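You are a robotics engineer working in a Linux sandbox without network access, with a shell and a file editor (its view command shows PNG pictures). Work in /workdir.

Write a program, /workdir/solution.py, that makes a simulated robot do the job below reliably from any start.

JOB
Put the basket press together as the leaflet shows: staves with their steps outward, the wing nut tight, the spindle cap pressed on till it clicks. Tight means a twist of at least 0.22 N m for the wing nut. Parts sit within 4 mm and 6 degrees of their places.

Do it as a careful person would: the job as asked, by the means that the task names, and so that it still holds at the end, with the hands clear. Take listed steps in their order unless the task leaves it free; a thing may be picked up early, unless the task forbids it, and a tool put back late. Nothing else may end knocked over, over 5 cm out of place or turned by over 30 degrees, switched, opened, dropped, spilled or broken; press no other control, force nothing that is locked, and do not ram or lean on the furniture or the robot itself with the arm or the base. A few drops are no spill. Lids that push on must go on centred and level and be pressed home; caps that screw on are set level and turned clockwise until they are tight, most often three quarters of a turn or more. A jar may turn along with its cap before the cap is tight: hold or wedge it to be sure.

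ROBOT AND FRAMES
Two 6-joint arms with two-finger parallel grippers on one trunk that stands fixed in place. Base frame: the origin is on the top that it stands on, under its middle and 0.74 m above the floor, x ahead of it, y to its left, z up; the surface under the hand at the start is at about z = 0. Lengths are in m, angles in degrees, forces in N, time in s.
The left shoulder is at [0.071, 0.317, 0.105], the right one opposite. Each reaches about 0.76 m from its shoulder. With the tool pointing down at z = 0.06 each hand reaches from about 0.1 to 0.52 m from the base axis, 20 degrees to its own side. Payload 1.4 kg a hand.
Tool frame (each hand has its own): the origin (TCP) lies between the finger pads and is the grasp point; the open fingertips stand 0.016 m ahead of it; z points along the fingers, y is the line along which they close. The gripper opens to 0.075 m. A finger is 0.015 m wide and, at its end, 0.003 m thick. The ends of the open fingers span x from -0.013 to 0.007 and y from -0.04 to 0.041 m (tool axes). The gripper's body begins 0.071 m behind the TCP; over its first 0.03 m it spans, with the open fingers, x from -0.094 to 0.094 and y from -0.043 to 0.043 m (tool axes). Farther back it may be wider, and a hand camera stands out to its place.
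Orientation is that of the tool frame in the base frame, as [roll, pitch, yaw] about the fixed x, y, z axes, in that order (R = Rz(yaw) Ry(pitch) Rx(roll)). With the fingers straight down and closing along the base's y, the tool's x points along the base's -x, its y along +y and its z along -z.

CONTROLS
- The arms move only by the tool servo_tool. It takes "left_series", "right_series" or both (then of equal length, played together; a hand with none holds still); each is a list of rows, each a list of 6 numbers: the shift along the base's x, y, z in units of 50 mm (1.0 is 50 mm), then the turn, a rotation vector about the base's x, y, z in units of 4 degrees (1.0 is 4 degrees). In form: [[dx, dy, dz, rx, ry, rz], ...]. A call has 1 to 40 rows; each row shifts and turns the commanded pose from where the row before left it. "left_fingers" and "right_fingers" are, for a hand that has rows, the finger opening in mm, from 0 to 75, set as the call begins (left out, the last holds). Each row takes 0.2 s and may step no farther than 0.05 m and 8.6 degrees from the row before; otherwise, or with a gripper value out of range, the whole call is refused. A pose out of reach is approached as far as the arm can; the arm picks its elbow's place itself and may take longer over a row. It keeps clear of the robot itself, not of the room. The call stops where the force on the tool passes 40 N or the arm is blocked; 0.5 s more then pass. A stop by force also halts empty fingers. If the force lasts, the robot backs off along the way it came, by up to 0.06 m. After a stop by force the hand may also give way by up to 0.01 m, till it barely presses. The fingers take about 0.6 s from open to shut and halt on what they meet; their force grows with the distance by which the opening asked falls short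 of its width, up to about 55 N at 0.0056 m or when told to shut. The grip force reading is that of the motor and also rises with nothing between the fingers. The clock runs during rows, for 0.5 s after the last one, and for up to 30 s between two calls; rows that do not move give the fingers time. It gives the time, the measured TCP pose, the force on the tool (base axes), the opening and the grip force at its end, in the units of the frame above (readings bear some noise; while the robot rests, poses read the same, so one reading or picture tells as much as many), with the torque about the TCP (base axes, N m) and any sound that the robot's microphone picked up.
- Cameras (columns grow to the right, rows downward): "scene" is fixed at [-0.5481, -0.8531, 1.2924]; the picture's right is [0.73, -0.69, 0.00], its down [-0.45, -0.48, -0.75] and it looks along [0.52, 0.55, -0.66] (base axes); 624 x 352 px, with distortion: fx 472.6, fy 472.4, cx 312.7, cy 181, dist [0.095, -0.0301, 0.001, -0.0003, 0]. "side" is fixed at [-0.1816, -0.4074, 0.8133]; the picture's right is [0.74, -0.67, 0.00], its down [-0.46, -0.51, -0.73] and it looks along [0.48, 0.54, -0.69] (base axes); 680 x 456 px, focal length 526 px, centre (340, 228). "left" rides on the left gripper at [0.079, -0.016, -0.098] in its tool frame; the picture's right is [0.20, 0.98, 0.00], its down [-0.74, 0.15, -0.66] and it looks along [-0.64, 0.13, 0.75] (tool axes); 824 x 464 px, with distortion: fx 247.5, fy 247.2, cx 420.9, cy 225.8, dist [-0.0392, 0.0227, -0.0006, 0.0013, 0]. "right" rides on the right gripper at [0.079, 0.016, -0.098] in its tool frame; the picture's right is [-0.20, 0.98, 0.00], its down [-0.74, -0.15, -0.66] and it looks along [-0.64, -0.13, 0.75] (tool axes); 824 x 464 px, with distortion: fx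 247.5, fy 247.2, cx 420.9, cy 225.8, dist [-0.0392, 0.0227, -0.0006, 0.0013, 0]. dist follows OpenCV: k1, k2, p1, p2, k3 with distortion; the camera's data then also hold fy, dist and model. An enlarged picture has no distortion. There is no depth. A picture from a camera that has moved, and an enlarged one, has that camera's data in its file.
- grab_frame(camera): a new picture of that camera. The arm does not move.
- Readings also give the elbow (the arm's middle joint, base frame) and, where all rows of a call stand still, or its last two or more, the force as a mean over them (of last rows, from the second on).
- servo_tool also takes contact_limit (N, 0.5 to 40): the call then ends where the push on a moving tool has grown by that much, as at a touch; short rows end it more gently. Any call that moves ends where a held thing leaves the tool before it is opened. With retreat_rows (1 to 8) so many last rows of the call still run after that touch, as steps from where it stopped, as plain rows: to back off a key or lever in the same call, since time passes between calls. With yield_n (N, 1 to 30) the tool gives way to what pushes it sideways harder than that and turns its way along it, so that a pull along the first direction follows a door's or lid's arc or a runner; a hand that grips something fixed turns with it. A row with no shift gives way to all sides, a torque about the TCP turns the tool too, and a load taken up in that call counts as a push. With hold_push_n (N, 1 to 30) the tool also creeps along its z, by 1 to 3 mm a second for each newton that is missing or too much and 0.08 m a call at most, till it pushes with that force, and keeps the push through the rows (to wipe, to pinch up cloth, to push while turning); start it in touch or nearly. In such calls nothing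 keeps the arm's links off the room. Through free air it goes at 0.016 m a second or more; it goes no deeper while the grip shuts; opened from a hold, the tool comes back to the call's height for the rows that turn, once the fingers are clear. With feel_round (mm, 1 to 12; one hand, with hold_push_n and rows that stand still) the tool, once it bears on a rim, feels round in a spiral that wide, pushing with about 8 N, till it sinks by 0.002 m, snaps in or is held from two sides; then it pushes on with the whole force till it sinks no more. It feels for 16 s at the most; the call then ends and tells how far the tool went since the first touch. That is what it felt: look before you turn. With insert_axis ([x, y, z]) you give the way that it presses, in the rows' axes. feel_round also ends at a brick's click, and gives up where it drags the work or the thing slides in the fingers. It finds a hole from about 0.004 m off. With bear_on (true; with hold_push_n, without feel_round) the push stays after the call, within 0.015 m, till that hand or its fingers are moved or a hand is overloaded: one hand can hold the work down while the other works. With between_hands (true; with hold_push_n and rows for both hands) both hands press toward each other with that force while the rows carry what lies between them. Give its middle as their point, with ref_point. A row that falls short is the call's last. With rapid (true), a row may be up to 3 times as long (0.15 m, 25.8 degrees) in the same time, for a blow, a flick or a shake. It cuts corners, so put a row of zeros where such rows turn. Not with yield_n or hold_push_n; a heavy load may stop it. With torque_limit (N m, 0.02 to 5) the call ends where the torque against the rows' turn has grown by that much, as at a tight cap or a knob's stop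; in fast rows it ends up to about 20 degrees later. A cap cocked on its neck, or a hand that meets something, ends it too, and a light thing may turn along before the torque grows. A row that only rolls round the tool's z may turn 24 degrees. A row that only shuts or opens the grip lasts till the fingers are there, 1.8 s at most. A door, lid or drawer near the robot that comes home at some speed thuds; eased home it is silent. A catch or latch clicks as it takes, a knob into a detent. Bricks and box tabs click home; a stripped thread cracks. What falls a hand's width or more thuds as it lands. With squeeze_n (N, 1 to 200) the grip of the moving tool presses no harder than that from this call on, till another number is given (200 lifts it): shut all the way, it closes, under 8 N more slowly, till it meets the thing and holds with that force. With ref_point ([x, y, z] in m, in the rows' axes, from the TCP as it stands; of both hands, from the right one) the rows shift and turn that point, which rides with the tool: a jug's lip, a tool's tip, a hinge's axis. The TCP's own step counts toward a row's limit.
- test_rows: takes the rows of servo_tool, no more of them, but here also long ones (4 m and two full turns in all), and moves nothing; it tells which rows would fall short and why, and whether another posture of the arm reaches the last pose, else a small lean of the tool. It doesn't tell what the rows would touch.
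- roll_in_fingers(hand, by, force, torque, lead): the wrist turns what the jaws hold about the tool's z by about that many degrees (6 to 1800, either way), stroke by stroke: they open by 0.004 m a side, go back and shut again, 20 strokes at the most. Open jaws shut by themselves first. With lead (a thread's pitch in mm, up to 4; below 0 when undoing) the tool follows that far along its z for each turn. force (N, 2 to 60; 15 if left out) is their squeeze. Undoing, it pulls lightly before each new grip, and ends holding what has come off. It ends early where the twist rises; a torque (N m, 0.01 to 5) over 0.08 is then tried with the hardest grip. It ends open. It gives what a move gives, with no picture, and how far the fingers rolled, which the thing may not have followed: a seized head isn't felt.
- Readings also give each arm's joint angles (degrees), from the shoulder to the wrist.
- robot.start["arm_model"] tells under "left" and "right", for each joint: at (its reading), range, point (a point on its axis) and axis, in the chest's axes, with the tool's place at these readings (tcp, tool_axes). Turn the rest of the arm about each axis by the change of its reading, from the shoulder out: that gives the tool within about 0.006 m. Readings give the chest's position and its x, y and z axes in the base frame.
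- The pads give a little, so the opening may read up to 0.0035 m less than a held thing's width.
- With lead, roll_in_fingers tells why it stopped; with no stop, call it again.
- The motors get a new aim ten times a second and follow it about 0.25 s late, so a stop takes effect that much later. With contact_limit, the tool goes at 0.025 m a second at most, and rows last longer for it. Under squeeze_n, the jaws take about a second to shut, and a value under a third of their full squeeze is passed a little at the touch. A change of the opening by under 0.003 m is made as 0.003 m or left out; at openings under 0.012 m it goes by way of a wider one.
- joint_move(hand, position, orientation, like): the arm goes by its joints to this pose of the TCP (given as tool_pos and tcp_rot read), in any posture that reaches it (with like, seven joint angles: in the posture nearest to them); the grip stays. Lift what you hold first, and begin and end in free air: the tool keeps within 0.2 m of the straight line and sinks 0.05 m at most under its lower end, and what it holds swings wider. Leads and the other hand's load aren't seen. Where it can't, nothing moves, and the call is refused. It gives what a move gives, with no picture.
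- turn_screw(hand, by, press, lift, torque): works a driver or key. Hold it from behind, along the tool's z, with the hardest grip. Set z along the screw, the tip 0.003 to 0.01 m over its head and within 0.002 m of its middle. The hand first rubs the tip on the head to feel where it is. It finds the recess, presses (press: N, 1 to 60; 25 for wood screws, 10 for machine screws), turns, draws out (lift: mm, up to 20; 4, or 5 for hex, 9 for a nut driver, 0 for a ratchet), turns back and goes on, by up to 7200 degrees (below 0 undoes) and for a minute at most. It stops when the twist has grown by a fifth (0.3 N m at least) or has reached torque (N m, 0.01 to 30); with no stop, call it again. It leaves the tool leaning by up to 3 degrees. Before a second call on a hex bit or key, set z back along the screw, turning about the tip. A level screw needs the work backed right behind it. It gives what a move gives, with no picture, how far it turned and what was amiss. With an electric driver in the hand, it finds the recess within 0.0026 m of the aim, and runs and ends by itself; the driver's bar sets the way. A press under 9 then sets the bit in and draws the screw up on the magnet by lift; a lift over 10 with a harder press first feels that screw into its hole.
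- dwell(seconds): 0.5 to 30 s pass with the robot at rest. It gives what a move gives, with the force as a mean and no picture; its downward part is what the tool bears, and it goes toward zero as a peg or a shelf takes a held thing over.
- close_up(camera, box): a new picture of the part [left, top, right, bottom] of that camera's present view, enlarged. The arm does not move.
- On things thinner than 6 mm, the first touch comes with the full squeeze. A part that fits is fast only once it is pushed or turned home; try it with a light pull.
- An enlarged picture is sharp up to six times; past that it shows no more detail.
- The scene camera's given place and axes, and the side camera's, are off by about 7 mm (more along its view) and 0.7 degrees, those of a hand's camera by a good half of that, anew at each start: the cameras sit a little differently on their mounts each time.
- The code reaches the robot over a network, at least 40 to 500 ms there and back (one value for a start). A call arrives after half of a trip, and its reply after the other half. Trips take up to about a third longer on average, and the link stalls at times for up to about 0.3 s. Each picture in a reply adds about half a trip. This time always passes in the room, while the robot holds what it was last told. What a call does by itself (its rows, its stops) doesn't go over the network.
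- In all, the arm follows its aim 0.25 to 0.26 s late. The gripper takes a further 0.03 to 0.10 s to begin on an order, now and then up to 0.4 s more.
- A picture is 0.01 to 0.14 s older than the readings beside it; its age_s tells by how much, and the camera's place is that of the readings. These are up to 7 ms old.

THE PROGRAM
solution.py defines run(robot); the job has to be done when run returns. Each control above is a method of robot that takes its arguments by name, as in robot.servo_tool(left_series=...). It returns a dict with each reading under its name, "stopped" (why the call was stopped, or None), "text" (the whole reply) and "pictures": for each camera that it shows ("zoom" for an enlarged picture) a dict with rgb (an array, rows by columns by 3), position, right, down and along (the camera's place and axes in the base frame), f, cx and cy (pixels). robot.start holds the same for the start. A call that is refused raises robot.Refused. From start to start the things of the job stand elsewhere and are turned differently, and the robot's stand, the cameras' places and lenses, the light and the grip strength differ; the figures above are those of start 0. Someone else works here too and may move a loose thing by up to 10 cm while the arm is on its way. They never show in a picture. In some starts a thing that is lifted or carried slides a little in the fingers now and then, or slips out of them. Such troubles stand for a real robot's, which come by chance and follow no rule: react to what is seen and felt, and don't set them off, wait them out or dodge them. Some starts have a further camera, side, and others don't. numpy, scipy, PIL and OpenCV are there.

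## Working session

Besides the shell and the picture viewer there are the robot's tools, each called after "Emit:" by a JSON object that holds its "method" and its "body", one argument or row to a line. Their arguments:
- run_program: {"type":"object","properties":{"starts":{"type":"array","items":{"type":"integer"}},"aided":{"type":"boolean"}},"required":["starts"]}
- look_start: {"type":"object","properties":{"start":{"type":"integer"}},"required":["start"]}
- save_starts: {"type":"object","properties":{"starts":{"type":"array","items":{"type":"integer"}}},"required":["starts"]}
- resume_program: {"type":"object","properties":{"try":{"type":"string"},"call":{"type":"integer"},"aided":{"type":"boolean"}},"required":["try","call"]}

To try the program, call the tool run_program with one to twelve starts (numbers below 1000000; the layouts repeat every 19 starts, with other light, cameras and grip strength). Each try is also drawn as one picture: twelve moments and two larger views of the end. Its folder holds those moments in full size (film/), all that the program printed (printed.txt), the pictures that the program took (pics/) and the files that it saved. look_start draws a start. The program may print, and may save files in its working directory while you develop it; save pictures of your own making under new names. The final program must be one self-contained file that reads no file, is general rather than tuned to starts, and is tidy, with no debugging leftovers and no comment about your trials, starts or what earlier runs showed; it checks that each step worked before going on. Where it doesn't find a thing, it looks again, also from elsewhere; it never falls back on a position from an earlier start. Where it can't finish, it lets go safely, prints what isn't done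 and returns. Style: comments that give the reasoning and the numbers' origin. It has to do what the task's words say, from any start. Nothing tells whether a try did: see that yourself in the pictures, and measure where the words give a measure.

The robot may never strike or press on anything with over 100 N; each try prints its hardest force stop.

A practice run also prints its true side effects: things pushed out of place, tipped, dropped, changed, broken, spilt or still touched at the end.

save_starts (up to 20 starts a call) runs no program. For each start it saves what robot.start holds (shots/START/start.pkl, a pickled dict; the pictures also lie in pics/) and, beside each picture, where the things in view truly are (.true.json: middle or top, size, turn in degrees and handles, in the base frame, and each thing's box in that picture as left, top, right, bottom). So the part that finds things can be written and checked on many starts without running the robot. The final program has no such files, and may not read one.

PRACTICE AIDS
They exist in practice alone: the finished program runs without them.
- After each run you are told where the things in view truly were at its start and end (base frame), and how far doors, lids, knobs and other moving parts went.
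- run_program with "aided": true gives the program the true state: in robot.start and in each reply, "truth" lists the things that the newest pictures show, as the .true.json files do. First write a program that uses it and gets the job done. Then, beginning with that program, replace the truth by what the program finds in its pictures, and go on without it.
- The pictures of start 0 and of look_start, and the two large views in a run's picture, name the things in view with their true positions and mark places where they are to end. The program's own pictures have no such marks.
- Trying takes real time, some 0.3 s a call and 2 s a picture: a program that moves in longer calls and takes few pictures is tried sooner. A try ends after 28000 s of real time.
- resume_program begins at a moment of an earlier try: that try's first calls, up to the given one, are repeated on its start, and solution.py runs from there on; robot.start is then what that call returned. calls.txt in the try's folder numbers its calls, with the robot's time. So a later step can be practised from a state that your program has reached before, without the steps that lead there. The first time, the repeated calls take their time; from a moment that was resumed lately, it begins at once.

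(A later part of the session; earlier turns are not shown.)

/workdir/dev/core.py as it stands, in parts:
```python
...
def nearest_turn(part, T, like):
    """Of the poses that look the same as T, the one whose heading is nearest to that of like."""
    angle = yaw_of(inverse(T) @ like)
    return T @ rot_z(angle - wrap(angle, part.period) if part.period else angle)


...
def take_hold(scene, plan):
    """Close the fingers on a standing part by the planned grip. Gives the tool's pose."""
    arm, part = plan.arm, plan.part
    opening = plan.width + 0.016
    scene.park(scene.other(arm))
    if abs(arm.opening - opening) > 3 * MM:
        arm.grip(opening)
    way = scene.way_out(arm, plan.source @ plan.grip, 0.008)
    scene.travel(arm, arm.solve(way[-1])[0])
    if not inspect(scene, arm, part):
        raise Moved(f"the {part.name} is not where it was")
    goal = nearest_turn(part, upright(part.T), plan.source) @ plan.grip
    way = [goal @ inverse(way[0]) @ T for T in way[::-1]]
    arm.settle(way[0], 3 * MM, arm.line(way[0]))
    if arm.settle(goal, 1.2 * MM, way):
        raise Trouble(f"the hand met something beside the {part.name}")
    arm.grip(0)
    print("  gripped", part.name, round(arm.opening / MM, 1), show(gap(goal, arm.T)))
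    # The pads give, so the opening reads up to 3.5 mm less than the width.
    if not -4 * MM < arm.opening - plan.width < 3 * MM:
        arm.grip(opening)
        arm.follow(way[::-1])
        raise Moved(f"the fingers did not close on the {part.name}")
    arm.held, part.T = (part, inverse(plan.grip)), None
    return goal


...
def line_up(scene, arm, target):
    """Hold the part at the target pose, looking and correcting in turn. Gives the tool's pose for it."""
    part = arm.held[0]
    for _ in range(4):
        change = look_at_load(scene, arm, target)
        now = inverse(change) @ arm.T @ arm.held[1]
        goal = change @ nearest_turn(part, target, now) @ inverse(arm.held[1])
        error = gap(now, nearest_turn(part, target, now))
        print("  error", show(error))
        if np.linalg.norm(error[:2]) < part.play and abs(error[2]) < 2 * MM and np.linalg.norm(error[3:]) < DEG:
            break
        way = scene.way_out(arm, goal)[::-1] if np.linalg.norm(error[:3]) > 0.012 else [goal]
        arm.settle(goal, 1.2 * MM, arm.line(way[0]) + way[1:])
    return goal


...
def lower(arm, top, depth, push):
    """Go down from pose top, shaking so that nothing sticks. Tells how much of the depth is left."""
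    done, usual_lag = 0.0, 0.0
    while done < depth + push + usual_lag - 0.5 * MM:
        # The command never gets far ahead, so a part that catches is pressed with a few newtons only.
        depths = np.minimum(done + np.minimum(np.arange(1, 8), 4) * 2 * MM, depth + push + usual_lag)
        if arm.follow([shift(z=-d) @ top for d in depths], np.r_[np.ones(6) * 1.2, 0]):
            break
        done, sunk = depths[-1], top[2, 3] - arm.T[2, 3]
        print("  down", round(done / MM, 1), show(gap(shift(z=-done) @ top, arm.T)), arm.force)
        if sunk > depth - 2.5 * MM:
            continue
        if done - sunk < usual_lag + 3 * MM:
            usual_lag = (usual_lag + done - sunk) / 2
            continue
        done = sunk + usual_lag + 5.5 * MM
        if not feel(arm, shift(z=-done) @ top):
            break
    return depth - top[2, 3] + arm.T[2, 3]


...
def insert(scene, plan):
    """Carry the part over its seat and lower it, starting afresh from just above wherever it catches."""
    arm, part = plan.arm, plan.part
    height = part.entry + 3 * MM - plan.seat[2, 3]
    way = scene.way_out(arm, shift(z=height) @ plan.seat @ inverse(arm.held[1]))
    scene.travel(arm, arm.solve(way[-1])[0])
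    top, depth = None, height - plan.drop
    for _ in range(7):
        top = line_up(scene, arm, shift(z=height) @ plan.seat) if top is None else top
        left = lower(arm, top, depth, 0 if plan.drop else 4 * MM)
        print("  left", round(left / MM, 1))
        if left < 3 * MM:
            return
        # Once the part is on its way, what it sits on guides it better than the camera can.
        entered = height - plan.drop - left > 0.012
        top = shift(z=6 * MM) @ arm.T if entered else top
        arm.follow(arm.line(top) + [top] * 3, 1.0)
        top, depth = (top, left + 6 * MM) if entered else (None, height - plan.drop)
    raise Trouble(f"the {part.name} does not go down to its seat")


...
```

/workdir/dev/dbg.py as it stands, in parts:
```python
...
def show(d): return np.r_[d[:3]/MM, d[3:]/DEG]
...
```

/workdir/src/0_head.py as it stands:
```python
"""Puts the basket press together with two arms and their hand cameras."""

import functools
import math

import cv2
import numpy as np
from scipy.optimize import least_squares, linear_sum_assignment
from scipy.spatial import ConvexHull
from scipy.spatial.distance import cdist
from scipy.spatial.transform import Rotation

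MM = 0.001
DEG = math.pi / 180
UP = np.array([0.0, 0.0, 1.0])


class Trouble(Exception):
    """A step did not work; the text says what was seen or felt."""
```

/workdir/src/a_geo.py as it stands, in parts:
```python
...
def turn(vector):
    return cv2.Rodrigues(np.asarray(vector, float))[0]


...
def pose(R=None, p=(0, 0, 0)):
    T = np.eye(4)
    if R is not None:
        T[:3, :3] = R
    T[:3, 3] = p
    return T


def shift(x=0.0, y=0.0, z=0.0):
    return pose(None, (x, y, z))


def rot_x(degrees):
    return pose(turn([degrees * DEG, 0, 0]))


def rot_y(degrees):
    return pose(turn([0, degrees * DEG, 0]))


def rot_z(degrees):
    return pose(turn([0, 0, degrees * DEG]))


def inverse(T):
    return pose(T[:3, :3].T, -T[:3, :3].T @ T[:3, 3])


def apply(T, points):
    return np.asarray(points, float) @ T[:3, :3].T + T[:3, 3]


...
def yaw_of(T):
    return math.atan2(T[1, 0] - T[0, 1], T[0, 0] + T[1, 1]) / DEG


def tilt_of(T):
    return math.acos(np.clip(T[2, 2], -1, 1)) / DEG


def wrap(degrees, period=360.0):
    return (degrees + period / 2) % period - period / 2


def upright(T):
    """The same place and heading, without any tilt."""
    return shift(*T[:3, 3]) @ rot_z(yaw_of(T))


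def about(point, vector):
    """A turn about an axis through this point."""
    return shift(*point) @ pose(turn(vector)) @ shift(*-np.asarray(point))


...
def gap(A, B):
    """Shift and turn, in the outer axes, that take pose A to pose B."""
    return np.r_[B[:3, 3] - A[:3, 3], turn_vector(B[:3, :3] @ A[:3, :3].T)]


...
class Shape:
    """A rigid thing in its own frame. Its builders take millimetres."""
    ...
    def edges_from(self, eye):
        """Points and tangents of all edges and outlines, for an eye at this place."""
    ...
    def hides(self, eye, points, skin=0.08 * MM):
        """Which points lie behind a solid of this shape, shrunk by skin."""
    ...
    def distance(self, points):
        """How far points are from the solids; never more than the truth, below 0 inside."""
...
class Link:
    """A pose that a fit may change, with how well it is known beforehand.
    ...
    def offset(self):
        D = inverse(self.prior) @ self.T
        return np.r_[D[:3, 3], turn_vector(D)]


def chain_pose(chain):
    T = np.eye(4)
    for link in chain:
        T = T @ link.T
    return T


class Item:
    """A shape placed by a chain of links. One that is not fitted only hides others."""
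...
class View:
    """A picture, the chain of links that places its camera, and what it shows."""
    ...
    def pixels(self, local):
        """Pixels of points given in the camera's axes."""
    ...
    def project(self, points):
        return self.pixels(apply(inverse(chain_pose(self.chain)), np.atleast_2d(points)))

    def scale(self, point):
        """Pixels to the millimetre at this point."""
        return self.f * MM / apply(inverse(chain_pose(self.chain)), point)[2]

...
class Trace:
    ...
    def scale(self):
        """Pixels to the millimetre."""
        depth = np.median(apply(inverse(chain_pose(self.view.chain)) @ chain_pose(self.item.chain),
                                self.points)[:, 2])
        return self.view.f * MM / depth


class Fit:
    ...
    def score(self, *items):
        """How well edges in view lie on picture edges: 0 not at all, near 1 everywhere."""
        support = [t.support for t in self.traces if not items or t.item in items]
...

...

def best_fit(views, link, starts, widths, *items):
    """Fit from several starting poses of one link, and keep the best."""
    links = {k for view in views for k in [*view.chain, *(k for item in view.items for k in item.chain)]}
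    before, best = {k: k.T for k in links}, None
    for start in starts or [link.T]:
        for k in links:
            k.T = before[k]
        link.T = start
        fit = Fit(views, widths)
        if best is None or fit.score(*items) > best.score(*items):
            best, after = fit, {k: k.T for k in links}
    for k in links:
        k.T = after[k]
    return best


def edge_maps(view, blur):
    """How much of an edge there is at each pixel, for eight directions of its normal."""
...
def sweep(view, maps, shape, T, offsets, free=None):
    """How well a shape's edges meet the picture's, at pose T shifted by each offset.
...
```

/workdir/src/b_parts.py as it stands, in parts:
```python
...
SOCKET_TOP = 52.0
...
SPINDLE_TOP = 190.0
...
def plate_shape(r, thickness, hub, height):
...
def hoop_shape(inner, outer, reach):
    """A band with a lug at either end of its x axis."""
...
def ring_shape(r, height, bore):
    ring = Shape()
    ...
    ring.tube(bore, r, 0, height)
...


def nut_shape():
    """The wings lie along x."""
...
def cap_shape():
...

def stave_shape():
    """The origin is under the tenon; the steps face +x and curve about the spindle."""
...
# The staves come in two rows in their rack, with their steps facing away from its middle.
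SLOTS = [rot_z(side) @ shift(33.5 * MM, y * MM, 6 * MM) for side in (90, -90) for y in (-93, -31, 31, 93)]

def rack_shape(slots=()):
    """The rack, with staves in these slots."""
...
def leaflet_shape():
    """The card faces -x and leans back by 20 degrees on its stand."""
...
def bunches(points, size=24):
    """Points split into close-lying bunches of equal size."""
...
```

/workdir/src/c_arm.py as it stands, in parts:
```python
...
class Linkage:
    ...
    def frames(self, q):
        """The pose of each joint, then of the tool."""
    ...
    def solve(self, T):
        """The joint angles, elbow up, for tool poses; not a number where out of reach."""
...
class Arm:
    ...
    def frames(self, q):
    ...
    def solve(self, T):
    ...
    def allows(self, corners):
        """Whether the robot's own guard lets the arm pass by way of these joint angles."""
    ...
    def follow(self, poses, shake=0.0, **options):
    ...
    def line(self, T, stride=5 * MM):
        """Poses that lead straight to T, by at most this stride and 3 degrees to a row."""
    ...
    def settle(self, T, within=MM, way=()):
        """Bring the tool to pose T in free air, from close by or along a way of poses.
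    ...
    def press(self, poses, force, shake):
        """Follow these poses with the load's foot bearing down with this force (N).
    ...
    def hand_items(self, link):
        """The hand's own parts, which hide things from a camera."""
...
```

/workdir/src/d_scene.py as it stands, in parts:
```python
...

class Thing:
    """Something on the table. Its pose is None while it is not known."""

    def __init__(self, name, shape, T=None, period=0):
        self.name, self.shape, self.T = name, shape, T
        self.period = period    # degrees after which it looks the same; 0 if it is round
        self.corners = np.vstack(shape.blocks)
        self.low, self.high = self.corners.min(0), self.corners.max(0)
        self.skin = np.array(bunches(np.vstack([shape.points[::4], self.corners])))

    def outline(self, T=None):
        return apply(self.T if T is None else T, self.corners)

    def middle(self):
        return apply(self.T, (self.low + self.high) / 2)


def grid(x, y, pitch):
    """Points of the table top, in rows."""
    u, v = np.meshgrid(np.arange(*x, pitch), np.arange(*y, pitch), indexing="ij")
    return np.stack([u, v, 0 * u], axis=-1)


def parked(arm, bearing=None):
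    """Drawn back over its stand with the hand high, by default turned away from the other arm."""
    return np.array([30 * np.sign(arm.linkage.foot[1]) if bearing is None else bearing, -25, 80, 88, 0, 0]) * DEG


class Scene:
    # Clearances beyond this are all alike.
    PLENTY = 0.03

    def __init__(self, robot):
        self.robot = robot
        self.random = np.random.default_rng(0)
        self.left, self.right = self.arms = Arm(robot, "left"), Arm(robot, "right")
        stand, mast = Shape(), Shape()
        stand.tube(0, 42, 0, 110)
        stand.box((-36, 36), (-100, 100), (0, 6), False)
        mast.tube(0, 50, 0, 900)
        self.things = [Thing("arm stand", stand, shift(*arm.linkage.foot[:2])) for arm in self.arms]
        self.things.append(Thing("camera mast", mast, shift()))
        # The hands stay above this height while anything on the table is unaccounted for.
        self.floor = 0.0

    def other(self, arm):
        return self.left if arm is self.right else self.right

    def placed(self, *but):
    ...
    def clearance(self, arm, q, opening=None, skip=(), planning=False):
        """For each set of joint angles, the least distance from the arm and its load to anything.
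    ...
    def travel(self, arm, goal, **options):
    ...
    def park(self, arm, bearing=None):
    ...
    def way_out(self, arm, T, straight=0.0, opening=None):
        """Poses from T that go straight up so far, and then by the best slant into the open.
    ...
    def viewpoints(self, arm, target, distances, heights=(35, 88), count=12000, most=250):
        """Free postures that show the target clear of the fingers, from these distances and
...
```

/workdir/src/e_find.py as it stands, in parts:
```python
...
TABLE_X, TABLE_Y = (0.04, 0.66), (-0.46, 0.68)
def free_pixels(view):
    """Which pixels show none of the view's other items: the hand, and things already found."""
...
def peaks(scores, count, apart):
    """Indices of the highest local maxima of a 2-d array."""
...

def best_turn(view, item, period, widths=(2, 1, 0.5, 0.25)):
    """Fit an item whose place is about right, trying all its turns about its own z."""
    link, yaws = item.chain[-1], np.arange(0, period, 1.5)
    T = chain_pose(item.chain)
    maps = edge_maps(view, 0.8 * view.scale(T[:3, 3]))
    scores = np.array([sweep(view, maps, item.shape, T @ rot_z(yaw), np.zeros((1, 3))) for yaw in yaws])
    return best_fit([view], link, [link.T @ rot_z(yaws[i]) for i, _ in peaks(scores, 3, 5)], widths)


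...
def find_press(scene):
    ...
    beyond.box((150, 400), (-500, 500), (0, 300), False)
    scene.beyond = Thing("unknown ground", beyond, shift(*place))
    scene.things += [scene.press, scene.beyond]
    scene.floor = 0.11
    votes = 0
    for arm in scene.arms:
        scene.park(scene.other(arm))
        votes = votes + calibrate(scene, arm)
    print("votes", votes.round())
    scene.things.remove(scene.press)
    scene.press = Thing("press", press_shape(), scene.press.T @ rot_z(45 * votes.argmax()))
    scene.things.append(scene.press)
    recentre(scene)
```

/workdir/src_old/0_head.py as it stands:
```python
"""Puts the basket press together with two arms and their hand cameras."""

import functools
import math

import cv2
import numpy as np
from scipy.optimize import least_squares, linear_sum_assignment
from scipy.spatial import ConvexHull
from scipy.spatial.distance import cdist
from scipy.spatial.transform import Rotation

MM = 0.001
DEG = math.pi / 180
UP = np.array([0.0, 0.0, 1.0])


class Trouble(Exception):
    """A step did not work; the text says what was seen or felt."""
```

```bash
cd /workdir; python3 - <<'E'
def sub(f,a,b):
    s=open(f).read(); assert s.count(a)>=1,(f,a); open(f,'w').write(s.replace(a,b,1))
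sub('src/b_parts.py','shift(33.5 * MM, y * MM','shift(34 * MM, y * MM')
f='src/d_scene.py'
s=open(f).read()
a=s.index('class Thing:');b=s.index('def grid(')
s=s[:a]+'''class Thing:
    """Something on the table. Its pose is None while it is not known."""

    def __init__(self, name, shape, T=None, period=0, falls=()):
        self.name, self.shape, self.T = name, shape, T
        self.period = period    # degrees after which it looks the same; 0 if it is round
        self.falls = falls      # the turns that take it to the other ways it can lie
        self.corners = np.vstack(shape.blocks)
        self.low, self.high = self.corners.min(0), self.corners.max(0)
        self.centre, self.radius = (self.low + self.high) / 2, (self.high - self.low).max() / 2
        self.skin = np.array(bunches(np.vstack([shape.points[::4], self.corners])))

    def outline(self, T=None):
        return apply(self.T if T is None else T, self.corners)

    def middle(self, T=None):
        return apply(self.T if T is None else T, self.centre)

    def turns(self):
        """The turns about its own axis that make no difference."""
        return np.array([rot_z(a) for a in np.arange(0, 360, self.period or 12)])

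    def attitudes(self, step, fallen=False):
        """The ways it can rest on the table over the origin, at headings so many degrees apart."""
        found = []
        for R in (np.eye(4), *self.falls) if fallen else (np.eye(4),):
            rest = shift(*-self.middle(R)[:2], -self.outline(R)[:, 2].min()) @ R
            period = self.period if abs(R[2, 2]) > 0.99 else 360
            found += [rot_z(a) @ rest for a in np.arange(0, period or 1, step)]
        return np.array(found)


'''+s[b:]
s=s.replace('''        self.floor = 0.0

    def other''','''        self.floor = 0.0
        # Postures in which something went wrong, as pairs of an arm and its joint angles.
        self.shunned = []

    def other''')
open(f,'w').write(s)

f='src/e_find.py'
sub(f,'''def best_turn(view, item, period, widths=(2, 1, 0.5, 0.25)):
    """Fit an item whose place is about right, trying all its turns about its own z."""
    link, yaws = item.chain[-1], np.arange(0, period, 1.5)
    T = chain_pose(item.chain)
    maps = edge_maps(view, 0.8 * view.scale(T[:3, 3]))
    scores = np.array([sweep(view, maps, item.shape, T @ rot_z(yaw), np.zeros((1, 3))) for yaw in yaws])
    return best_fit([view], link, [link.T @ rot_z(yaws[i]) for i, _ in peaks(scores, 3, 5)], widths)
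''','''def best_turn(view, item, period):
    """Fit an upright item whose place is about right, trying all its turns."""
    link, yaws = item.chain[0], np.arange(0, period, 1.5)
    T = chain_pose(item.chain)
    maps = edge_maps(view, 0.8 * view.scale(T[:3, 3]))
    scores = np.array([sweep(view, maps, item.shape, T @ rot_z(yaw), np.zeros((1, 3))) for yaw in yaws])
    return best_fit([view], link, [link.T] + [link.T @ rot_z(yaws[i]) for i, _ in peaks(scores, 3, 5)])
''')
sub('src/a_geo.py','def best_fit(views, link, starts, widths, *items):','def best_fit(views, link, starts, widths=(2, 1, 0.5, 0.25)):')
sub('src/a_geo.py','if best is None or fit.score(*items) > best.score(*items):','if best is None or fit.score() > best.score():')
sub(f,'''    print("votes", votes.round())\n''','')
E
cat > src/e_search.py <<'E'


# ---------------------------------------------------------------------------
# Finding the loose things: guesses from a wide picture, proved by a close-up.
# ---------------------------------------------------------------------------

def measure(scene, arm, thing, T, doubt, swing=0, leaning=1.5):
    """Take a close look at a thing that is within doubt of pose T and swing degrees of its heading.

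    Gives the pose that fits best, and the fit.
    """
    upright_or_inverted, middle, pitch = abs(T[2, 2]) > 0.95, thing.middle(T), max(doubt / 12, MM)
    has_heading = thing.period or not upright_or_inverted
    link = Link(shift(*middle), (doubt / MM, doubt / MM, 1, leaning, leaning, 20 if has_heading else 0.01))
    item = Item(thing.shape, link, Link(shift(*-middle) @ T))
    view = scene.view(arm, arm.picture(thing.outline(T), doubt + 3 * MM), None, [item], [thing])
    maps = edge_maps(view, 0.8 * pitch / MM * view.scale(middle))
    offsets = grid((-doubt, doubt), (-doubt, doubt), pitch)
    yaws = np.linspace(-swing, swing, 1 + 2 * int(bool(has_heading) * swing * DEG * thing.radius / pitch / 2))
    scores = np.array([sweep(view, maps, thing.shape, about(middle, UP * yaw * DEG) @ T, offsets.reshape(-1, 3))
                       for yaw in yaws]).reshape(len(yaws), *offsets.shape[:2])
    starts = [shift(*middle + offsets[i, j]) @ rot_z(yaws[scores[:, i, j].argmax()] if len(yaws) > 1 else 0)
              for i, j in peaks(scores.max(0), 3, 3)]
    fit = best_fit([view], link, [link.T] + starts, (2 * pitch / MM, pitch / MM, 0.5, 0.25))
    if thing.period == 180 and upright_or_inverted and isinstance(thing, Part):
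        # A round middle fits passably at any turn.
        fit = best_turn(view, item, thing.period)
    return chain_pose(item.chain), fit


def inspect(scene, arm, part, doubt=0.012):
    """Correct a part's pose by a close look. Tells whether it is there."""
    T, fit = measure(scene, arm, part, part.T, doubt)
    if fit.score() > 0.38:
        part.T = T
    return fit.score() > 0.38


def showing(arm, cameras, spots):
    """For each pose of the camera, which spots it shows from near enough and steeply enough."""
    view = View(arm.lens, [Link(arm.mount)], arm.hand_items(Link(np.eye(4))))
    free = cv2.erode(free_pixels(view).astype(np.uint8), np.ones((25, 25)), borderValue=0) > 0
    rays = spots.reshape(-1, 3) - cameras[:, None, :3, 3]
    at = np.clip(view.pixels((rays @ cameras[:, :3, :3]).reshape(-1, 3)), 0, view.size - 1).astype(int)
    lengths = np.linalg.norm(rays, axis=2)
    shown = free[at[:, 1], at[:, 0]].reshape(lengths.shape) & (lengths < 0.43) & (-rays[..., 2] > 0.57 * lengths)
    return shown.reshape(len(cameras), *spots.shape[:-1])


def guesses(view, thing, attitudes, admits):
    """The poses on the table at which a thing's edges best meet those in a wide picture.

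    The function admits tells which spots of the table are to be tried.
    """
    pitch = max(thing.radius / 14, 2.5 * MM)
    spots, free = grid(TABLE_X, TABLE_Y, pitch), free_pixels(view)
    maps = edge_maps(view, max(0.4 * pitch / MM, 1))
    # Bare table needs no trying: there have to be edges about the spot.
    busy = cv2.GaussianBlur(maps.max(0) * free, (0, 0), 0.5 * thing.radius / MM)
    at = view.project(spots.reshape(-1, 3) + UP * thing.centre[2]).reshape(*spots.shape[:2], 2)
    tried = admits(spots) & (cv2.remap(busy, at.astype(np.float32), None, cv2.INTER_LINEAR) > 0.05)
    # Which edges show is worked out once for each tile of the table.
    tiles = spots[..., :2] // max(0.08, thing.radius) @ (1000, 1)
    scores = np.zeros((len(attitudes), *tiles.shape))
    for tile in np.unique(tiles[tried]):
        here = tried & (tiles == tile)
        middle = spots[here].mean(0)
        for k, attitude in enumerate(attitudes):
            scores[k][here] = sweep(view, maps, thing.shape, shift(*middle) @ attitude, spots[here] - middle, free)
    return [(shift(*spots[i, j]) @ attitudes[scores[:, i, j].argmax()], 2.5 * pitch + 3 * MM, scores[:, i, j].max())
            for i, j in peaks(scores.max(0), 3, 9)]


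def spot(scene, arm, picture, thing, attitudes, admits):
    """Look for one thing in the wide picture that the arm has just taken."""
    for T, doubt, promise in guesses(scene.view(arm, picture), thing, attitudes, admits):
        if promise < 0.2:
            break
        T, fit = measure(scene, arm, thing, T, doubt, 8, 0.01 if abs(T[2, 2]) > 0.99 else 3)
        whole = Shape.edges_from(thing.shape, apply(inverse(T), (arm.T @ arm.mount)[:3, 3]))[0]
        whole = 1.5 * (~thing.shape.hides(apply(inverse(T), (arm.T @ arm.mount)[:3, 3]), whole)).sum()
        print("  spot", thing.name, round(promise, 2), round(fit.score(), 2), round(fit.seen() / whole, 2), thing.middle(T) / MM, round(yaw_of(T)), round(tilt_of(T)))
        if fit.score() > 0.48 and fit.seen() > 0.6 * whole:
            thing.T = T
            return


def search(scene, things, near, radius, fallen=False):
    """Look over the table from one place after another, first within this radius of a point,
    until these things are found. The larger go first, lest a small shape be found in them."""
    spots = grid(TABLE_X, TABLE_Y, 0.02).reshape(-1, 3)
    wanted = np.exp(-(np.linalg.norm((spots - near)[:, :2], axis=1) / radius) ** 4) + 0.003
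    options = []
    for arm in scene.arms:
        targets = spots[scene.random.choice(len(spots), 12000, p=wanted / wanted.sum())]
        q = scene.viewpoints(arm, targets, (0.2, 0.34), (45, 88))
        options += zip([arm] * len(q), q, showing(arm, arm.frames(q)[-1] @ arm.mount, spots))
    for look in range(min(18, len(options))):
        arm, q, shown = options.pop(np.argmax([wanted @ shown * (1 - 0.05 * np.linalg.norm(q - arm.q))
                                               for arm, q, shown in options]))
        try:
            scene.park(scene.other(arm))
            scene.travel(arm, q)
        except Trouble:
            continue
        wanted[shown] *= 0.25
        picture, camera = arm.picture(), (arm.T @ arm.mount)[None]
        print(" view", look, arm.hand, camera[0, :3, 3] / MM); keep(arm, picture)

        def admits(points):
            close = np.linalg.norm((points - near)[..., :2], axis=-1) < radius * (1.4 + 0.2 * look)
            return close & showing(arm, camera, points)[0]

        for thing in sorted(things, key=lambda thing: -thing.radius):
            if thing.T is None:
                spot(scene, arm, picture, thing, thing.attitudes(10, fallen or look > 9), admits)
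        if all(thing.T is not None for thing in things):
            return
    raise Trouble("nowhere to be seen: " + ", ".join(thing.name for thing in things if thing.T is None))


def find_leaflet(scene):
    """Find the leaflet behind the press, so that the hands can use the room up to it."""
    leaflet = Thing("leaflet", leaflet_shape(), period=360)
    attitudes = [attitude for attitude in leaflet.attitudes(4) if attitude[0, 0] > 0.85]
    arm, middle = scene.left, scene.press.T[:3, 3]
    scene.park(scene.other(arm))
    choices = scene.viewpoints(arm, middle + (0.25, 0, 0.1), (0.4, 0.55), (12, 35))
    for q in choices[np.argsort(np.linalg.norm(choices - parked(arm, -20), axis=1))][:40:10]:
        scene.travel(arm, q)
        scene.things.remove(scene.beyond)
        picture = arm.picture(); keep(arm, picture)
        spot(scene, arm, picture, leaflet, attitudes, lambda points: points[..., 0] > middle[0] + 0.15)
        scene.things.append(scene.beyond if leaflet.T is None else leaflet)
        if leaflet.T is not None:
            return


def find_kit(scene, parts):
    """Find the rack with its staves, and the other parts."""
    find_leaflet(scene)
    scene.rack = Thing("rack", rack_shape(SLOTS), period=180)
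    scene.things += [scene.rack, *parts]
    search(scene, [scene.rack] + [part for part in parts if part.name != "stave"], scene.press.T[:3, 3], 0.42)
    for stave, slot in zip([part for part in parts if part.name == "stave"], SLOTS):
        stave.T = scene.rack.T @ slot
    scene.things.remove(scene.rack)
    scene.rack = Thing("rack", rack_shape(), scene.rack.T)
    scene.things.append(scene.rack)
    scene.floor = 0.0
E
sed -i 's/^TABLE_X, TABLE_Y = .*/TABLE_X, TABLE_Y = (0.04, 0.72), (-0.46, 0.68)/' src/e_find.py
cat > src/f_plan.py <<'E'


# ---------------------------------------------------------------------------
# Choosing an arm and a grip that serve both to pick a part up and to set it down.
# ---------------------------------------------------------------------------

class Grip:
    """The tool's pose in a part's frame, and the width between the pads."""

    def __init__(self, T, width):
        self.T, self.width = T, width


def grips(width, leans, heights, at=0.0, azimuths=(0,)):
    """Grips that close along a part's y, over x = at, with the pads' ends at these heights (all mm).

    With a positive lean the tool points toward the part's +x and has its camera underneath.
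    """
    found = []
    for lean in leans:
        T = rot_y(180 - lean)
        lowest = apply(T, np.array([(6, 0, 15), (-7.5, 0, 15)]) * MM)[:, 2].min()
        pad = apply(T, (0, 0, 8 * MM))
        found += [Grip(rot_z(azimuth) @ shift(at * MM * np.sign(lean) - pad[0], 0, height * MM - lowest) @ T,
                       width * MM) for height in heights for azimuth in azimuths]
    return found


class Part(Thing):
    """A loose part of the kit."""

    def __init__(self, name, shape, period, grips, falls=(), righting=(), entry=SPINDLE_TOP, play=1.5):
        super().__init__(name, shape, None, period, falls)
        self.grips = grips
        self.righting = righting    # further grips, to stand it up again after a fall
        self.entry = entry * MM     # the height at which its foot first meets the press
        self.play = play * MM       # how far off it may be lined up there


def kit():
    """The parts in the leaflet's order."""
    steep, slanted = (-45, -35, -25, -15, 0, 15, 25, 35, 45), (-60, -45, 45, 60)
    lug = (-45, -35, 35, 40, 45, 50)
    return [
        Part("drain plate", plate_shape(38, 3, 12, 22), 0, grips(24, (-50, -46, -42, -38, -34, 45, 50, 54), (6, 10)),
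             righting=grips(24, (-20, 0, 25), (6,))),
        *(Part("stave", stave_shape(), 360, grips(8.6, (10, 15, 20, 25, 30, 36), (76,), azimuths=(90, -90)),
               [rot_y(-90), rot_y(96), rot_x(90), rot_x(-90)],
               grips(31, slanted, (55,), -4, (0, 180)) + grips(8.6, slanted, (72,), azimuths=(90, -90)),
               SOCKET_TOP, 1.0) for _ in range(8)),
        Part("wide hoop", hoop_shape(57.5, 60.3, 80.5), 180, grips(10, lug, (2,), -73)),
        Part("narrow hoop", hoop_shape(53, 55.8, 76.4), 180, grips(10, lug, (2,), -69)),
        Part("press plate", plate_shape(40, 9, 12.8, 88), 0, grips(25.6, (-55, -45, 35, 45, 55, 65), (64, 72)),
             [rot_y(109)], grips(25.6, (-85, -70, 75, 85), (56,))),
        Part("thrust collar", ring_shape(17, 10, 6.7), 0, grips(34, steep, (1.5,)), [rot_y(90)]),
        Part("wing nut", nut_shape(), 180, grips(25, steep, (3,)),
             [rot_y(19) @ rot_x(90), rot_y(-19) @ rot_x(90), rot_x(180)],
             grips(57.3, (-135, *slanted, 135), (9,), azimuths=(90,))),
        Part("spindle cap", cap_shape(), 0, grips(18, (15, 20, 25, 30), (7,)), [rot_y(90), rot_y(180)],
             grips(18, (-135, *slanted, 135), (3,), -3), play=0.5)]


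# A carry that is more strained than this is not tried.
HOPELESS = 15
# What it counts to put a part down on the way and take it afresh.
REGRIP = 4


def strain(scene, arm, poses, heights, opening, skip):
    """How awkward it is to hold the tool at these heights over each pose: about 1 with room to
    spare, and without bound toward a joint's limit or a collision."""
    poses = np.array([shift(z=h) for h in heights]) @ np.reshape(poses, (-1, 1, 4, 4))
    q = arm.solve(poses)
    room = arm.room(q).reshape(poses.shape[:2])
    clear = np.zeros(room.shape)
    # A hand that points upward has no place on a table.
    reached = (room > 1).all(1) & (poses[:, 0, 2, 2] < 0)
    if reached.any():
        clear[reached] = scene.clearance(arm, q.reshape(*room.shape, 6)[reached].reshape(-1, 6),
                                         min(opening, 0.075), skip, True).reshape(-1, len(heights))
    again = sum(np.linalg.norm(q - failed, axis=1) < 30 * DEG for which, failed in scene.shunned if which is arm)
    return (4 / np.maximum(room - 1, 1e-3) + 3 / np.maximum(clear / MM - 0.5, 1e-3)
            + 4 * (again + np.zeros(len(q))).reshape(room.shape))


def pick_strain(scene, arm, part, poses, width, gone=()):
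    return strain(scene, arm, poses, (0, 0.012), width + 0.014, [part, *gone]).max(1)


def place_strain(scene, arm, part, poses, width, seat):
    """The same for going down to a seat, and how far above it the hand has to let go."""
    top = max(part.entry - seat[2, 3], 0) + 0.008
    heights = np.linspace(0, top, 2 + int(top / 0.01))
    steps = strain(scene, arm, poses, heights, width + 0.006, [part])
    # A height costs the worst that is met on the way down to it, and the drop that is left.
    cost = np.maximum.accumulate(steps[:, ::-1], 1)[:, ::-1]
    cost[:, 1:] += np.where(heights < top - 0.08, 2 + heights / 0.02, np.inf)[1:]
    return cost.min(1), heights[cost.argmin(1)]


class Plan:
    """One carry: the arm, its grip on the part, and the part's poses at either end."""

    def __init__(self, strain, arm, part, grip, source, goal, drop=0.0, final=True):
        self.strain, self.arm, self.part, self.grip = strain, arm, part, grip
        self.source, self.goal, self.drop = source, goal, drop
        self.final = final  # whether the goal is on the press


def on_press(scene, T):
    return np.linalg.norm((T - scene.press.T)[:2, 3]) < 0.06 and T[2, 3] > 0.025


def resting_places(scene, part, fallen=False):
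    """Poses in which the part could be put down: free slots of the rack, or bare spots of the table."""
    others = scene.placed(part)
    if part.name == "stave":
        return np.array([T for T in scene.rack.T @ SLOTS
                         if all(np.linalg.norm((T - other.T)[:3, 3]) > 0.02 for other in others)])
    spots = grid((0.12, 0.5), (-0.3, 0.56), 0.03).reshape(-1, 3)
    for thing in others:
        spots = spots[thing.shape.distance(apply(inverse(thing.T), spots + UP * 3 * MM)) > part.radius + 0.022]
    # Spots before the press are within reach of both arms.
    spots = spots[np.argsort(np.linalg.norm(spots - scene.press.T[:3, 3] * (0.6, 0.4, 0), axis=1))]
    upright_ones = part.attitudes(30)
    return np.array([shift(*p) @ attitude for p in spots[:60:2] for attitude in upright_ones]
                    + [shift(*p) @ attitude for p in spots[:60:15] if fallen
                       for attitude in part.attitudes(30, True)[len(upright_ones):]])


def plan_carry(scene, part, seats):
    """The least strained way to take a part to its seat, which it may enter in any of these poses.

    Where no grip serves well at both ends, this is the first leg, to a place where it is taken afresh.
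    """
    fallen, sources = tilt_of(part.T) > 30, part.T @ part.turns()
    holds = [(arm, grip) for arm in scene.arms for grip in [*part.grips, *part.righting]]
    picks = np.array([place_strain(scene, arm, part, sources @ grip.T, grip.width, part.T)[0]
                      if on_press(scene, part.T) else pick_strain(scene, arm, part, sources @ grip.T, grip.width)
                      for arm, grip in holds])
    places, drops = np.full((2, len(holds), len(seats)), np.inf)
    for k, (arm, grip) in enumerate(holds):
        if grip in part.grips:
            places[k], drops[k] = place_strain(scene, arm, part, seats @ grip.T, grip.width, seats[0])
    # For each hold, the strain that is still to come once the part is in the hand.
    onward, stands = places.min(1), resting_places(scene, part, fallen)
    if (picks.min(1) + onward).min() > REGRIP + 3 and len(stands):
        poses = stands[:, None] @ part.turns()
        there = np.array([pick_strain(scene, arm, part, poses @ grip.T, grip.width)
                          for arm, grip in holds]).reshape(len(holds), *poses.shape[:2])
        for _ in range(3 if fallen else 1):
            by_way = there.min(2) + (there.min(2) + onward[:, None]).min(0) + REGRIP * (2 - stands[:, 2, 2])
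            onward = np.minimum(onward, by_way.min(1))
    k = (picks.min(1) + onward).argmin()
    (arm, grip), i = holds[k], picks[k].argmin()
    if max(picks[k, i], onward[k] / 3) > HOPELESS:
        raise Trouble(f"no hand can take the {part.name} to its seat")
    if onward[k] == places[k].min():
        j = places[k].argmin()
        return Plan(picks[k, i] + onward[k], arm, part, grip, sources[i], seats[j], drops[k, j])
    j = by_way[k].argmin()
    return Plan(picks[k, i] + onward[k], arm, part, grip, sources[i], poses[j, there[k, j].argmin()], final=False)


def plan_stave(scene, staves, seats):
    """The next stave to carry, such that each of the others still has a socket that suits it."""
    arm, holds = scene.left, np.array([grip.T for grip in staves[0].grips])
    width = staves[0].grips[0].width
    standing = [stave for stave in staves if tilt_of(stave.T) < 30]
    plans = []
    if standing:
        now, later = (np.array([pick_strain(scene, arm, stave, upright(stave.T) @ holds, width, gone)
                                for stave in standing]) for gone in ((), standing))
        places = np.array([place_strain(scene, arm, staves[0], seat @ holds, width, seat)[0] for seat in seats])
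        best = np.minimum((later[:, None] + places).min(2), 2 * HOPELESS)
        for i, j in zip(*linear_sum_assignment(best)):
            k, stave = (now[i] + places[j]).argmin(), standing[i]
            plan = Plan(now[i, k] + places[j, k], arm, stave, stave.grips[k], upright(stave.T), seats[j])
            if plan.strain < HOPELESS:
                plans.append((plan.strain - 0.9 * best[i, j], plan))
    return min(plans, key=lambda pair: pair[0])[1] if plans else plan_carry(scene, staves[0], np.array(seats))
E
cat > src/g_handle.py <<'E'


# ---------------------------------------------------------------------------
# Picking up and setting down.
# ---------------------------------------------------------------------------

def nearest_turn(part, T, like):
    """Of the poses that look the same as T, the one whose heading is nearest to that of like."""
    angle = yaw_of(inverse(T) @ like)
    return T @ rot_z(angle - wrap(angle, part.period) if part.period else angle)


def take_hold(scene, plan):
    """Close the fingers on a resting part by the planned grip. Gives the tool's pose."""
    arm, part, grip = plan.arm, plan.part, plan.grip
    opening = min(grip.width + 0.016, 0.075)
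    scene.park(scene.other(arm))
    if abs(arm.opening - opening) > 3 * MM:
        arm.grip(opening)
    way = scene.way_out(arm, plan.source @ grip.T, 0.008)
    # This posture counts as one that failed until the fingers are about the part.
    scene.shunned.append((arm, arm.solve(way[0])[0]))
    scene.travel(arm, arm.solve(way[-1])[0])
    if not inspect(scene, arm, part):
        part.T = None
        raise Trouble(f"the {part.name} is not where it was")
    seen = nearest_turn(part, part.T, plan.source)
    heading = rot_z(yaw_of(seen @ inverse(plan.source))) @ plan.source
    goal = pose(heading[:3, :3], seen[:3, 3]) @ grip.T
    way = [goal @ inverse(way[0]) @ T for T in way[::-1]]
    if arm.room(arm.solve(way)).min() < -2 or not arm.allows(arm.solve(way)):
        raise Trouble(f"the {arm.hand} arm cannot get down to the {part.name}")
    arm.settle(way[0], 3 * MM, arm.line(way[0]))
    stopped = arm.settle(goal, 1.2 * MM, way)
    if not stopped:
        scene.shunned.pop()
        arm.grip(0)
    print("  gripped", part.name, round(arm.opening / MM, 1), show(gap(goal, arm.T)))
    # The pads give, so the opening reads up to 3.5 mm less than the width.
    if stopped or not -4 * MM < arm.opening - grip.width < 3 * MM:
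        part.T = None
        arm.grip(opening)
        arm.follow(way[::-1])
        raise Trouble(f"the fingers did not close on the {part.name}: {stopped or 'the width is wrong'}")
    arm.held, part.T = (part, inverse(grip.T)), None
    return goal


def lift(scene, arm, T):
    """Raise the load from tool pose T into the open; off the spindle it goes straight up."""
    part, held = arm.held
    straight = part.entry + 5 * MM - (T @ held)[2, 3] if on_press(scene, T @ held) else 0
    way = scene.way_out(arm, T, max(straight, 0.02))
    stopped = arm.settle(way[-1], 8 * MM, way)
    if stopped:
        raise Trouble(f"the {part.name} does not lift: {stopped}")


def look_at_load(scene, arm, also=np.zeros((0, 3))):
    """Find how the part sits in the fingers, from a close-up that also takes in these points."""
    part, held = arm.held
    load = Link(held, (3, 3, 3, 4, 4, 4 if part.period else 0.01))
    picture = arm.picture(np.vstack([part.outline(arm.T @ held), also]), 0.012)
    view = scene.view(arm, picture, None, [Item(part.shape, Link(arm.T), load)])
    # A part can slide and swing only in the plane of the pads.
    slides = grid((-0.015, 0.015), (-0.015, 0.015), MM)[..., (0, 2, 1)]
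    swings = [about((0, 0, 8 * MM), (0, angle * DEG, 0)) @ held for angle in np.arange(-9, 10, 1.5)]
    maps = edge_maps(view, 0.7 * view.scale(part.middle(arm.T @ held)))
    scores = np.array([sweep(view, maps, part.shape, arm.T @ T, slides.reshape(-1, 3) @ arm.T[:3, :3].T)
                       for T in swings]).reshape(len(swings), *slides.shape[:2])
    starts = [shift(*slides[i, j]) @ swings[scores[:, i, j].argmax()] for i, j in peaks(scores.max(0), 3, 3)]
    fit = best_fit([view], load, [held] + starts)
    print("  load", round(fit.score(), 2), show(load.offset()))
    # True fits score 0.5 to 0.8.
    if fit.score() < 0.44:
        raise Trouble(f"the {part.name} cannot be made out in the fingers")
    arm.held = (part, load.T)
    return picture


def look_at_press(scene, arm, close_up):
    """The change that takes true poses to those that the arm's model needs hereabouts.

    Where the close-up shows too little of the press, a wider picture is taken.
    """
    part, held = arm.held
    for wide in (False, True):
        hand = Link(arm.T, (1.5, 1.5, 2, 0.6, 0.6, 0.4))
        items = [Item(part.shape, hand, Link(held), fitted=False, margin=MM), Item(scene.press.shape, Link(scene.press.T))]
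        view = scene.view(arm, arm.picture(scene.press.outline()) if wide else close_up, hand, items, [scene.press])
        offsets = grid((-0.006, 0.006), (-0.006, 0.006), 0.75 * MM) @ chain_pose(view.chain)[:3, :3].T
        maps = edge_maps(view, 0.6 * view.scale(scene.press.middle()))
        scores = sweep(view, maps, scene.press.shape, scene.press.T, offsets.reshape(-1, 3))
        starts = [shift(*-offsets[i, j]) @ arm.T for i, j in peaks(scores.reshape(offsets.shape[:2]), 2, 3)]
        fit = best_fit([view], hand, [arm.T] + starts)
        print("  press", round(fit.score(), 2), round(fit.seen()), show(hand.offset()))
        if fit.score() > 0.4 and fit.seen() > 30:
            return arm.T @ inverse(hand.T)
    return np.eye(4)


def line_up(scene, arm, target):
    """Hold the part at the target pose, looking and correcting in turn. Gives the tool's pose for it."""
    part = arm.held[0]
    below = apply(target, [(x, y, -0.025) for x in (-0.02, 0.02) for y in (-0.02, 0.02)])
    for _ in range(5):
        change = look_at_press(scene, arm, look_at_load(scene, arm, below))
        now = inverse(change) @ arm.T @ arm.held[1]
        goal = change @ nearest_turn(part, target, now) @ inverse(arm.held[1])
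        error = gap(now, nearest_turn(part, target, now))
        print("  error", show(error))
        if np.linalg.norm(error[:2]) < part.play and abs(error[2]) < 2 * MM and np.linalg.norm(error[3:]) < DEG:
            return goal
        way = scene.way_out(arm, goal)[::-1] if np.linalg.norm(error[:3]) > 0.012 else [goal]
        arm.settle(goal, 1.2 * MM, arm.line(way[0]) + way[1:])
    if np.linalg.norm(error[:3]) + 0.06 * np.linalg.norm(error[3:]) > 5 * MM:
        raise Trouble(f"the {part.name} cannot be lined up")
    return goal


def foot_height(arm):
    return (arm.T @ arm.held[1])[2, 3]


def dab(arm, T):
    """Lift a part that has caught at pose T and set it on again, ever farther around, till it sinks.

    Gives the shift at which it did, or None. Dragged sideways, it would stick and swing in the fingers.
    """
    caught = foot_height(arm)
    for radius, count in ((0, 1), (1.3 * MM, 6), (2.6 * MM, 9)):
        for angle in np.arange(count) * 2 * math.pi / count:
            aside = shift(radius * math.cos(angle), radius * math.sin(angle))
            poses = [shift(z=h * MM) @ aside @ T for h in (3, 3, 3, 3, 2, 1, 0, 0, 0, 0, 0)]
            arm.press(poses, (0, 0, 0, 0, 0, 0, 1, 2, 3, 3, 3), np.r_[np.ones(10) * 1.2, 0])
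            print("  dab", aside[:2, 3] / MM, show(gap(T @ arm.held[1], arm.T @ arm.held[1])), arm.force)
            if caught - foot_height(arm) > 2.2 * MM:
                return aside
    return None


def lower(arm, top, depth, push):
    """Go down from pose top, shaking so that nothing sticks. Tells how much of the depth is left."""
    done, usual_lag, start = 0.0, 0.0, (top @ arm.held[1])[2, 3]
    while done < depth + push + usual_lag - 0.5 * MM:
        # The command never gets far ahead, so a part that catches is pressed with a few newtons only.
        depths = np.minimum(done + np.minimum(np.arange(1, 8), 4) * 2 * MM, depth + push + usual_lag)
        if arm.follow([shift(z=-d) @ top for d in depths], np.r_[np.ones(6) * 1.2, 0]):
            break
        done, sunk = depths[-1], start - foot_height(arm)
        print("  down", round(done / MM, 1), show(gap(shift(z=-done) @ top @ arm.held[1], arm.T @ arm.held[1])), arm.force)
        if sunk > depth - 2.5 * MM:
            continue
        if done - sunk < usual_lag + 3 * MM:
            usual_lag = (usual_lag + done - sunk) / 2
            continue
        aside = dab(arm, shift(z=-sunk - usual_lag) @ top)
        if aside is None:
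            break
        top, done = aside @ top, start - foot_height(arm) + usual_lag
    return depth - start + foot_height(arm)


def release(scene, arm, place):
    """Let go of a part that should now be at this place, and look at it on the way up."""
    part = arm.held[0]
    arm.held, part.T = None, place
    arm.follow([arm.T] * 3, np.r_[1, 1, 0])
    arm.grip(arm.opening + 0.01)
    way = scene.way_out(arm, arm.T, 0.016)
    arm.follow(way[:6], 1.0)
    found = inspect(scene, arm, part, 4 * MM)
    if way[6:]:
        arm.follow(way[6:])
    if not (found or inspect(scene, arm, part)):
        part.T = None
    print("  released", part.name, None if part.T is None else show(gap(place, part.T)))


def insert(scene, plan):
    """Carry the part over its seat and lower it, starting afresh from just above wherever it catches."""
    arm, part = plan.arm, plan.part
    height = part.entry + 3 * MM - plan.goal[2, 3]
    way = scene.way_out(arm, shift(z=height) @ plan.goal @ inverse(arm.held[1]))
    scene.travel(arm, arm.solve(way[-1])[0])
    top, depth = None, height - plan.drop
    for _ in range(4):
        top = line_up(scene, arm, shift(z=height) @ plan.goal) if top is None else top
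        left = lower(arm, top, depth, 0 if plan.drop else 4 * MM)
        print("  left", round(left / MM, 1))
        if left < 3 * MM:
            return
        # Once the part is on its way, what it sits on guides it better than the camera can.
        entered = height - plan.drop - left > 0.012
        top = shift(z=6 * MM) @ arm.T if entered else top
        arm.follow(arm.line(top) + [top] * 3, 1.0)
        top, depth = (top, left + 6 * MM) if entered else (None, height - plan.drop)
    raise Trouble(f"the {part.name} does not go down to its seat")


def set_down(scene, arm, place):
    """Put the held part down on the table, or into the rack."""
    above = shift(z=0.02) @ place
    scene.travel(arm, arm.solve(scene.way_out(arm, above @ inverse(arm.held[1]))[-1])[0])
    with contextlib.suppress(Trouble):
        look_at_load(scene, arm)
    way = scene.way_out(arm, above @ inverse(arm.held[1]))[::-1]
    arm.settle(way[-1], 1.5 * MM, arm.line(way[0]) + way[1:])
    lower(arm, way[-1], 0.02, 2 * MM)
    release(scene, arm, place)


def free_hand(scene, arm):
    """After a mishap, put aside what the hand still holds and draw it back."""
    if arm.held:
        part, held = arm.held
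        arm.held = None
        arm.grip(0)
        # The thinnest grip, on a stave, reads 7 mm.
        arm.held = (part, held) if arm.opening > 4 * MM else None
    if arm.held:
        lift(scene, arm, arm.T)
        places = (resting_places(scene, part, True)[:, None] @ part.turns()).reshape(-1, 4, 4)
        costs = pick_strain(scene, arm, part, places @ inverse(held), arm.opening) - REGRIP * places[:, 2, 2]
        set_down(scene, arm, places[costs.argmin()])
    if scene.clearance(arm, arm.q)[0] < 0.02:
        arm.follow(scene.way_out(arm, arm.T, 0.008))
    scene.park(arm)
E
sed -i 's/^import functools/import contextlib\nimport functools/' src/0_head.py
```

```text
(no output)
```

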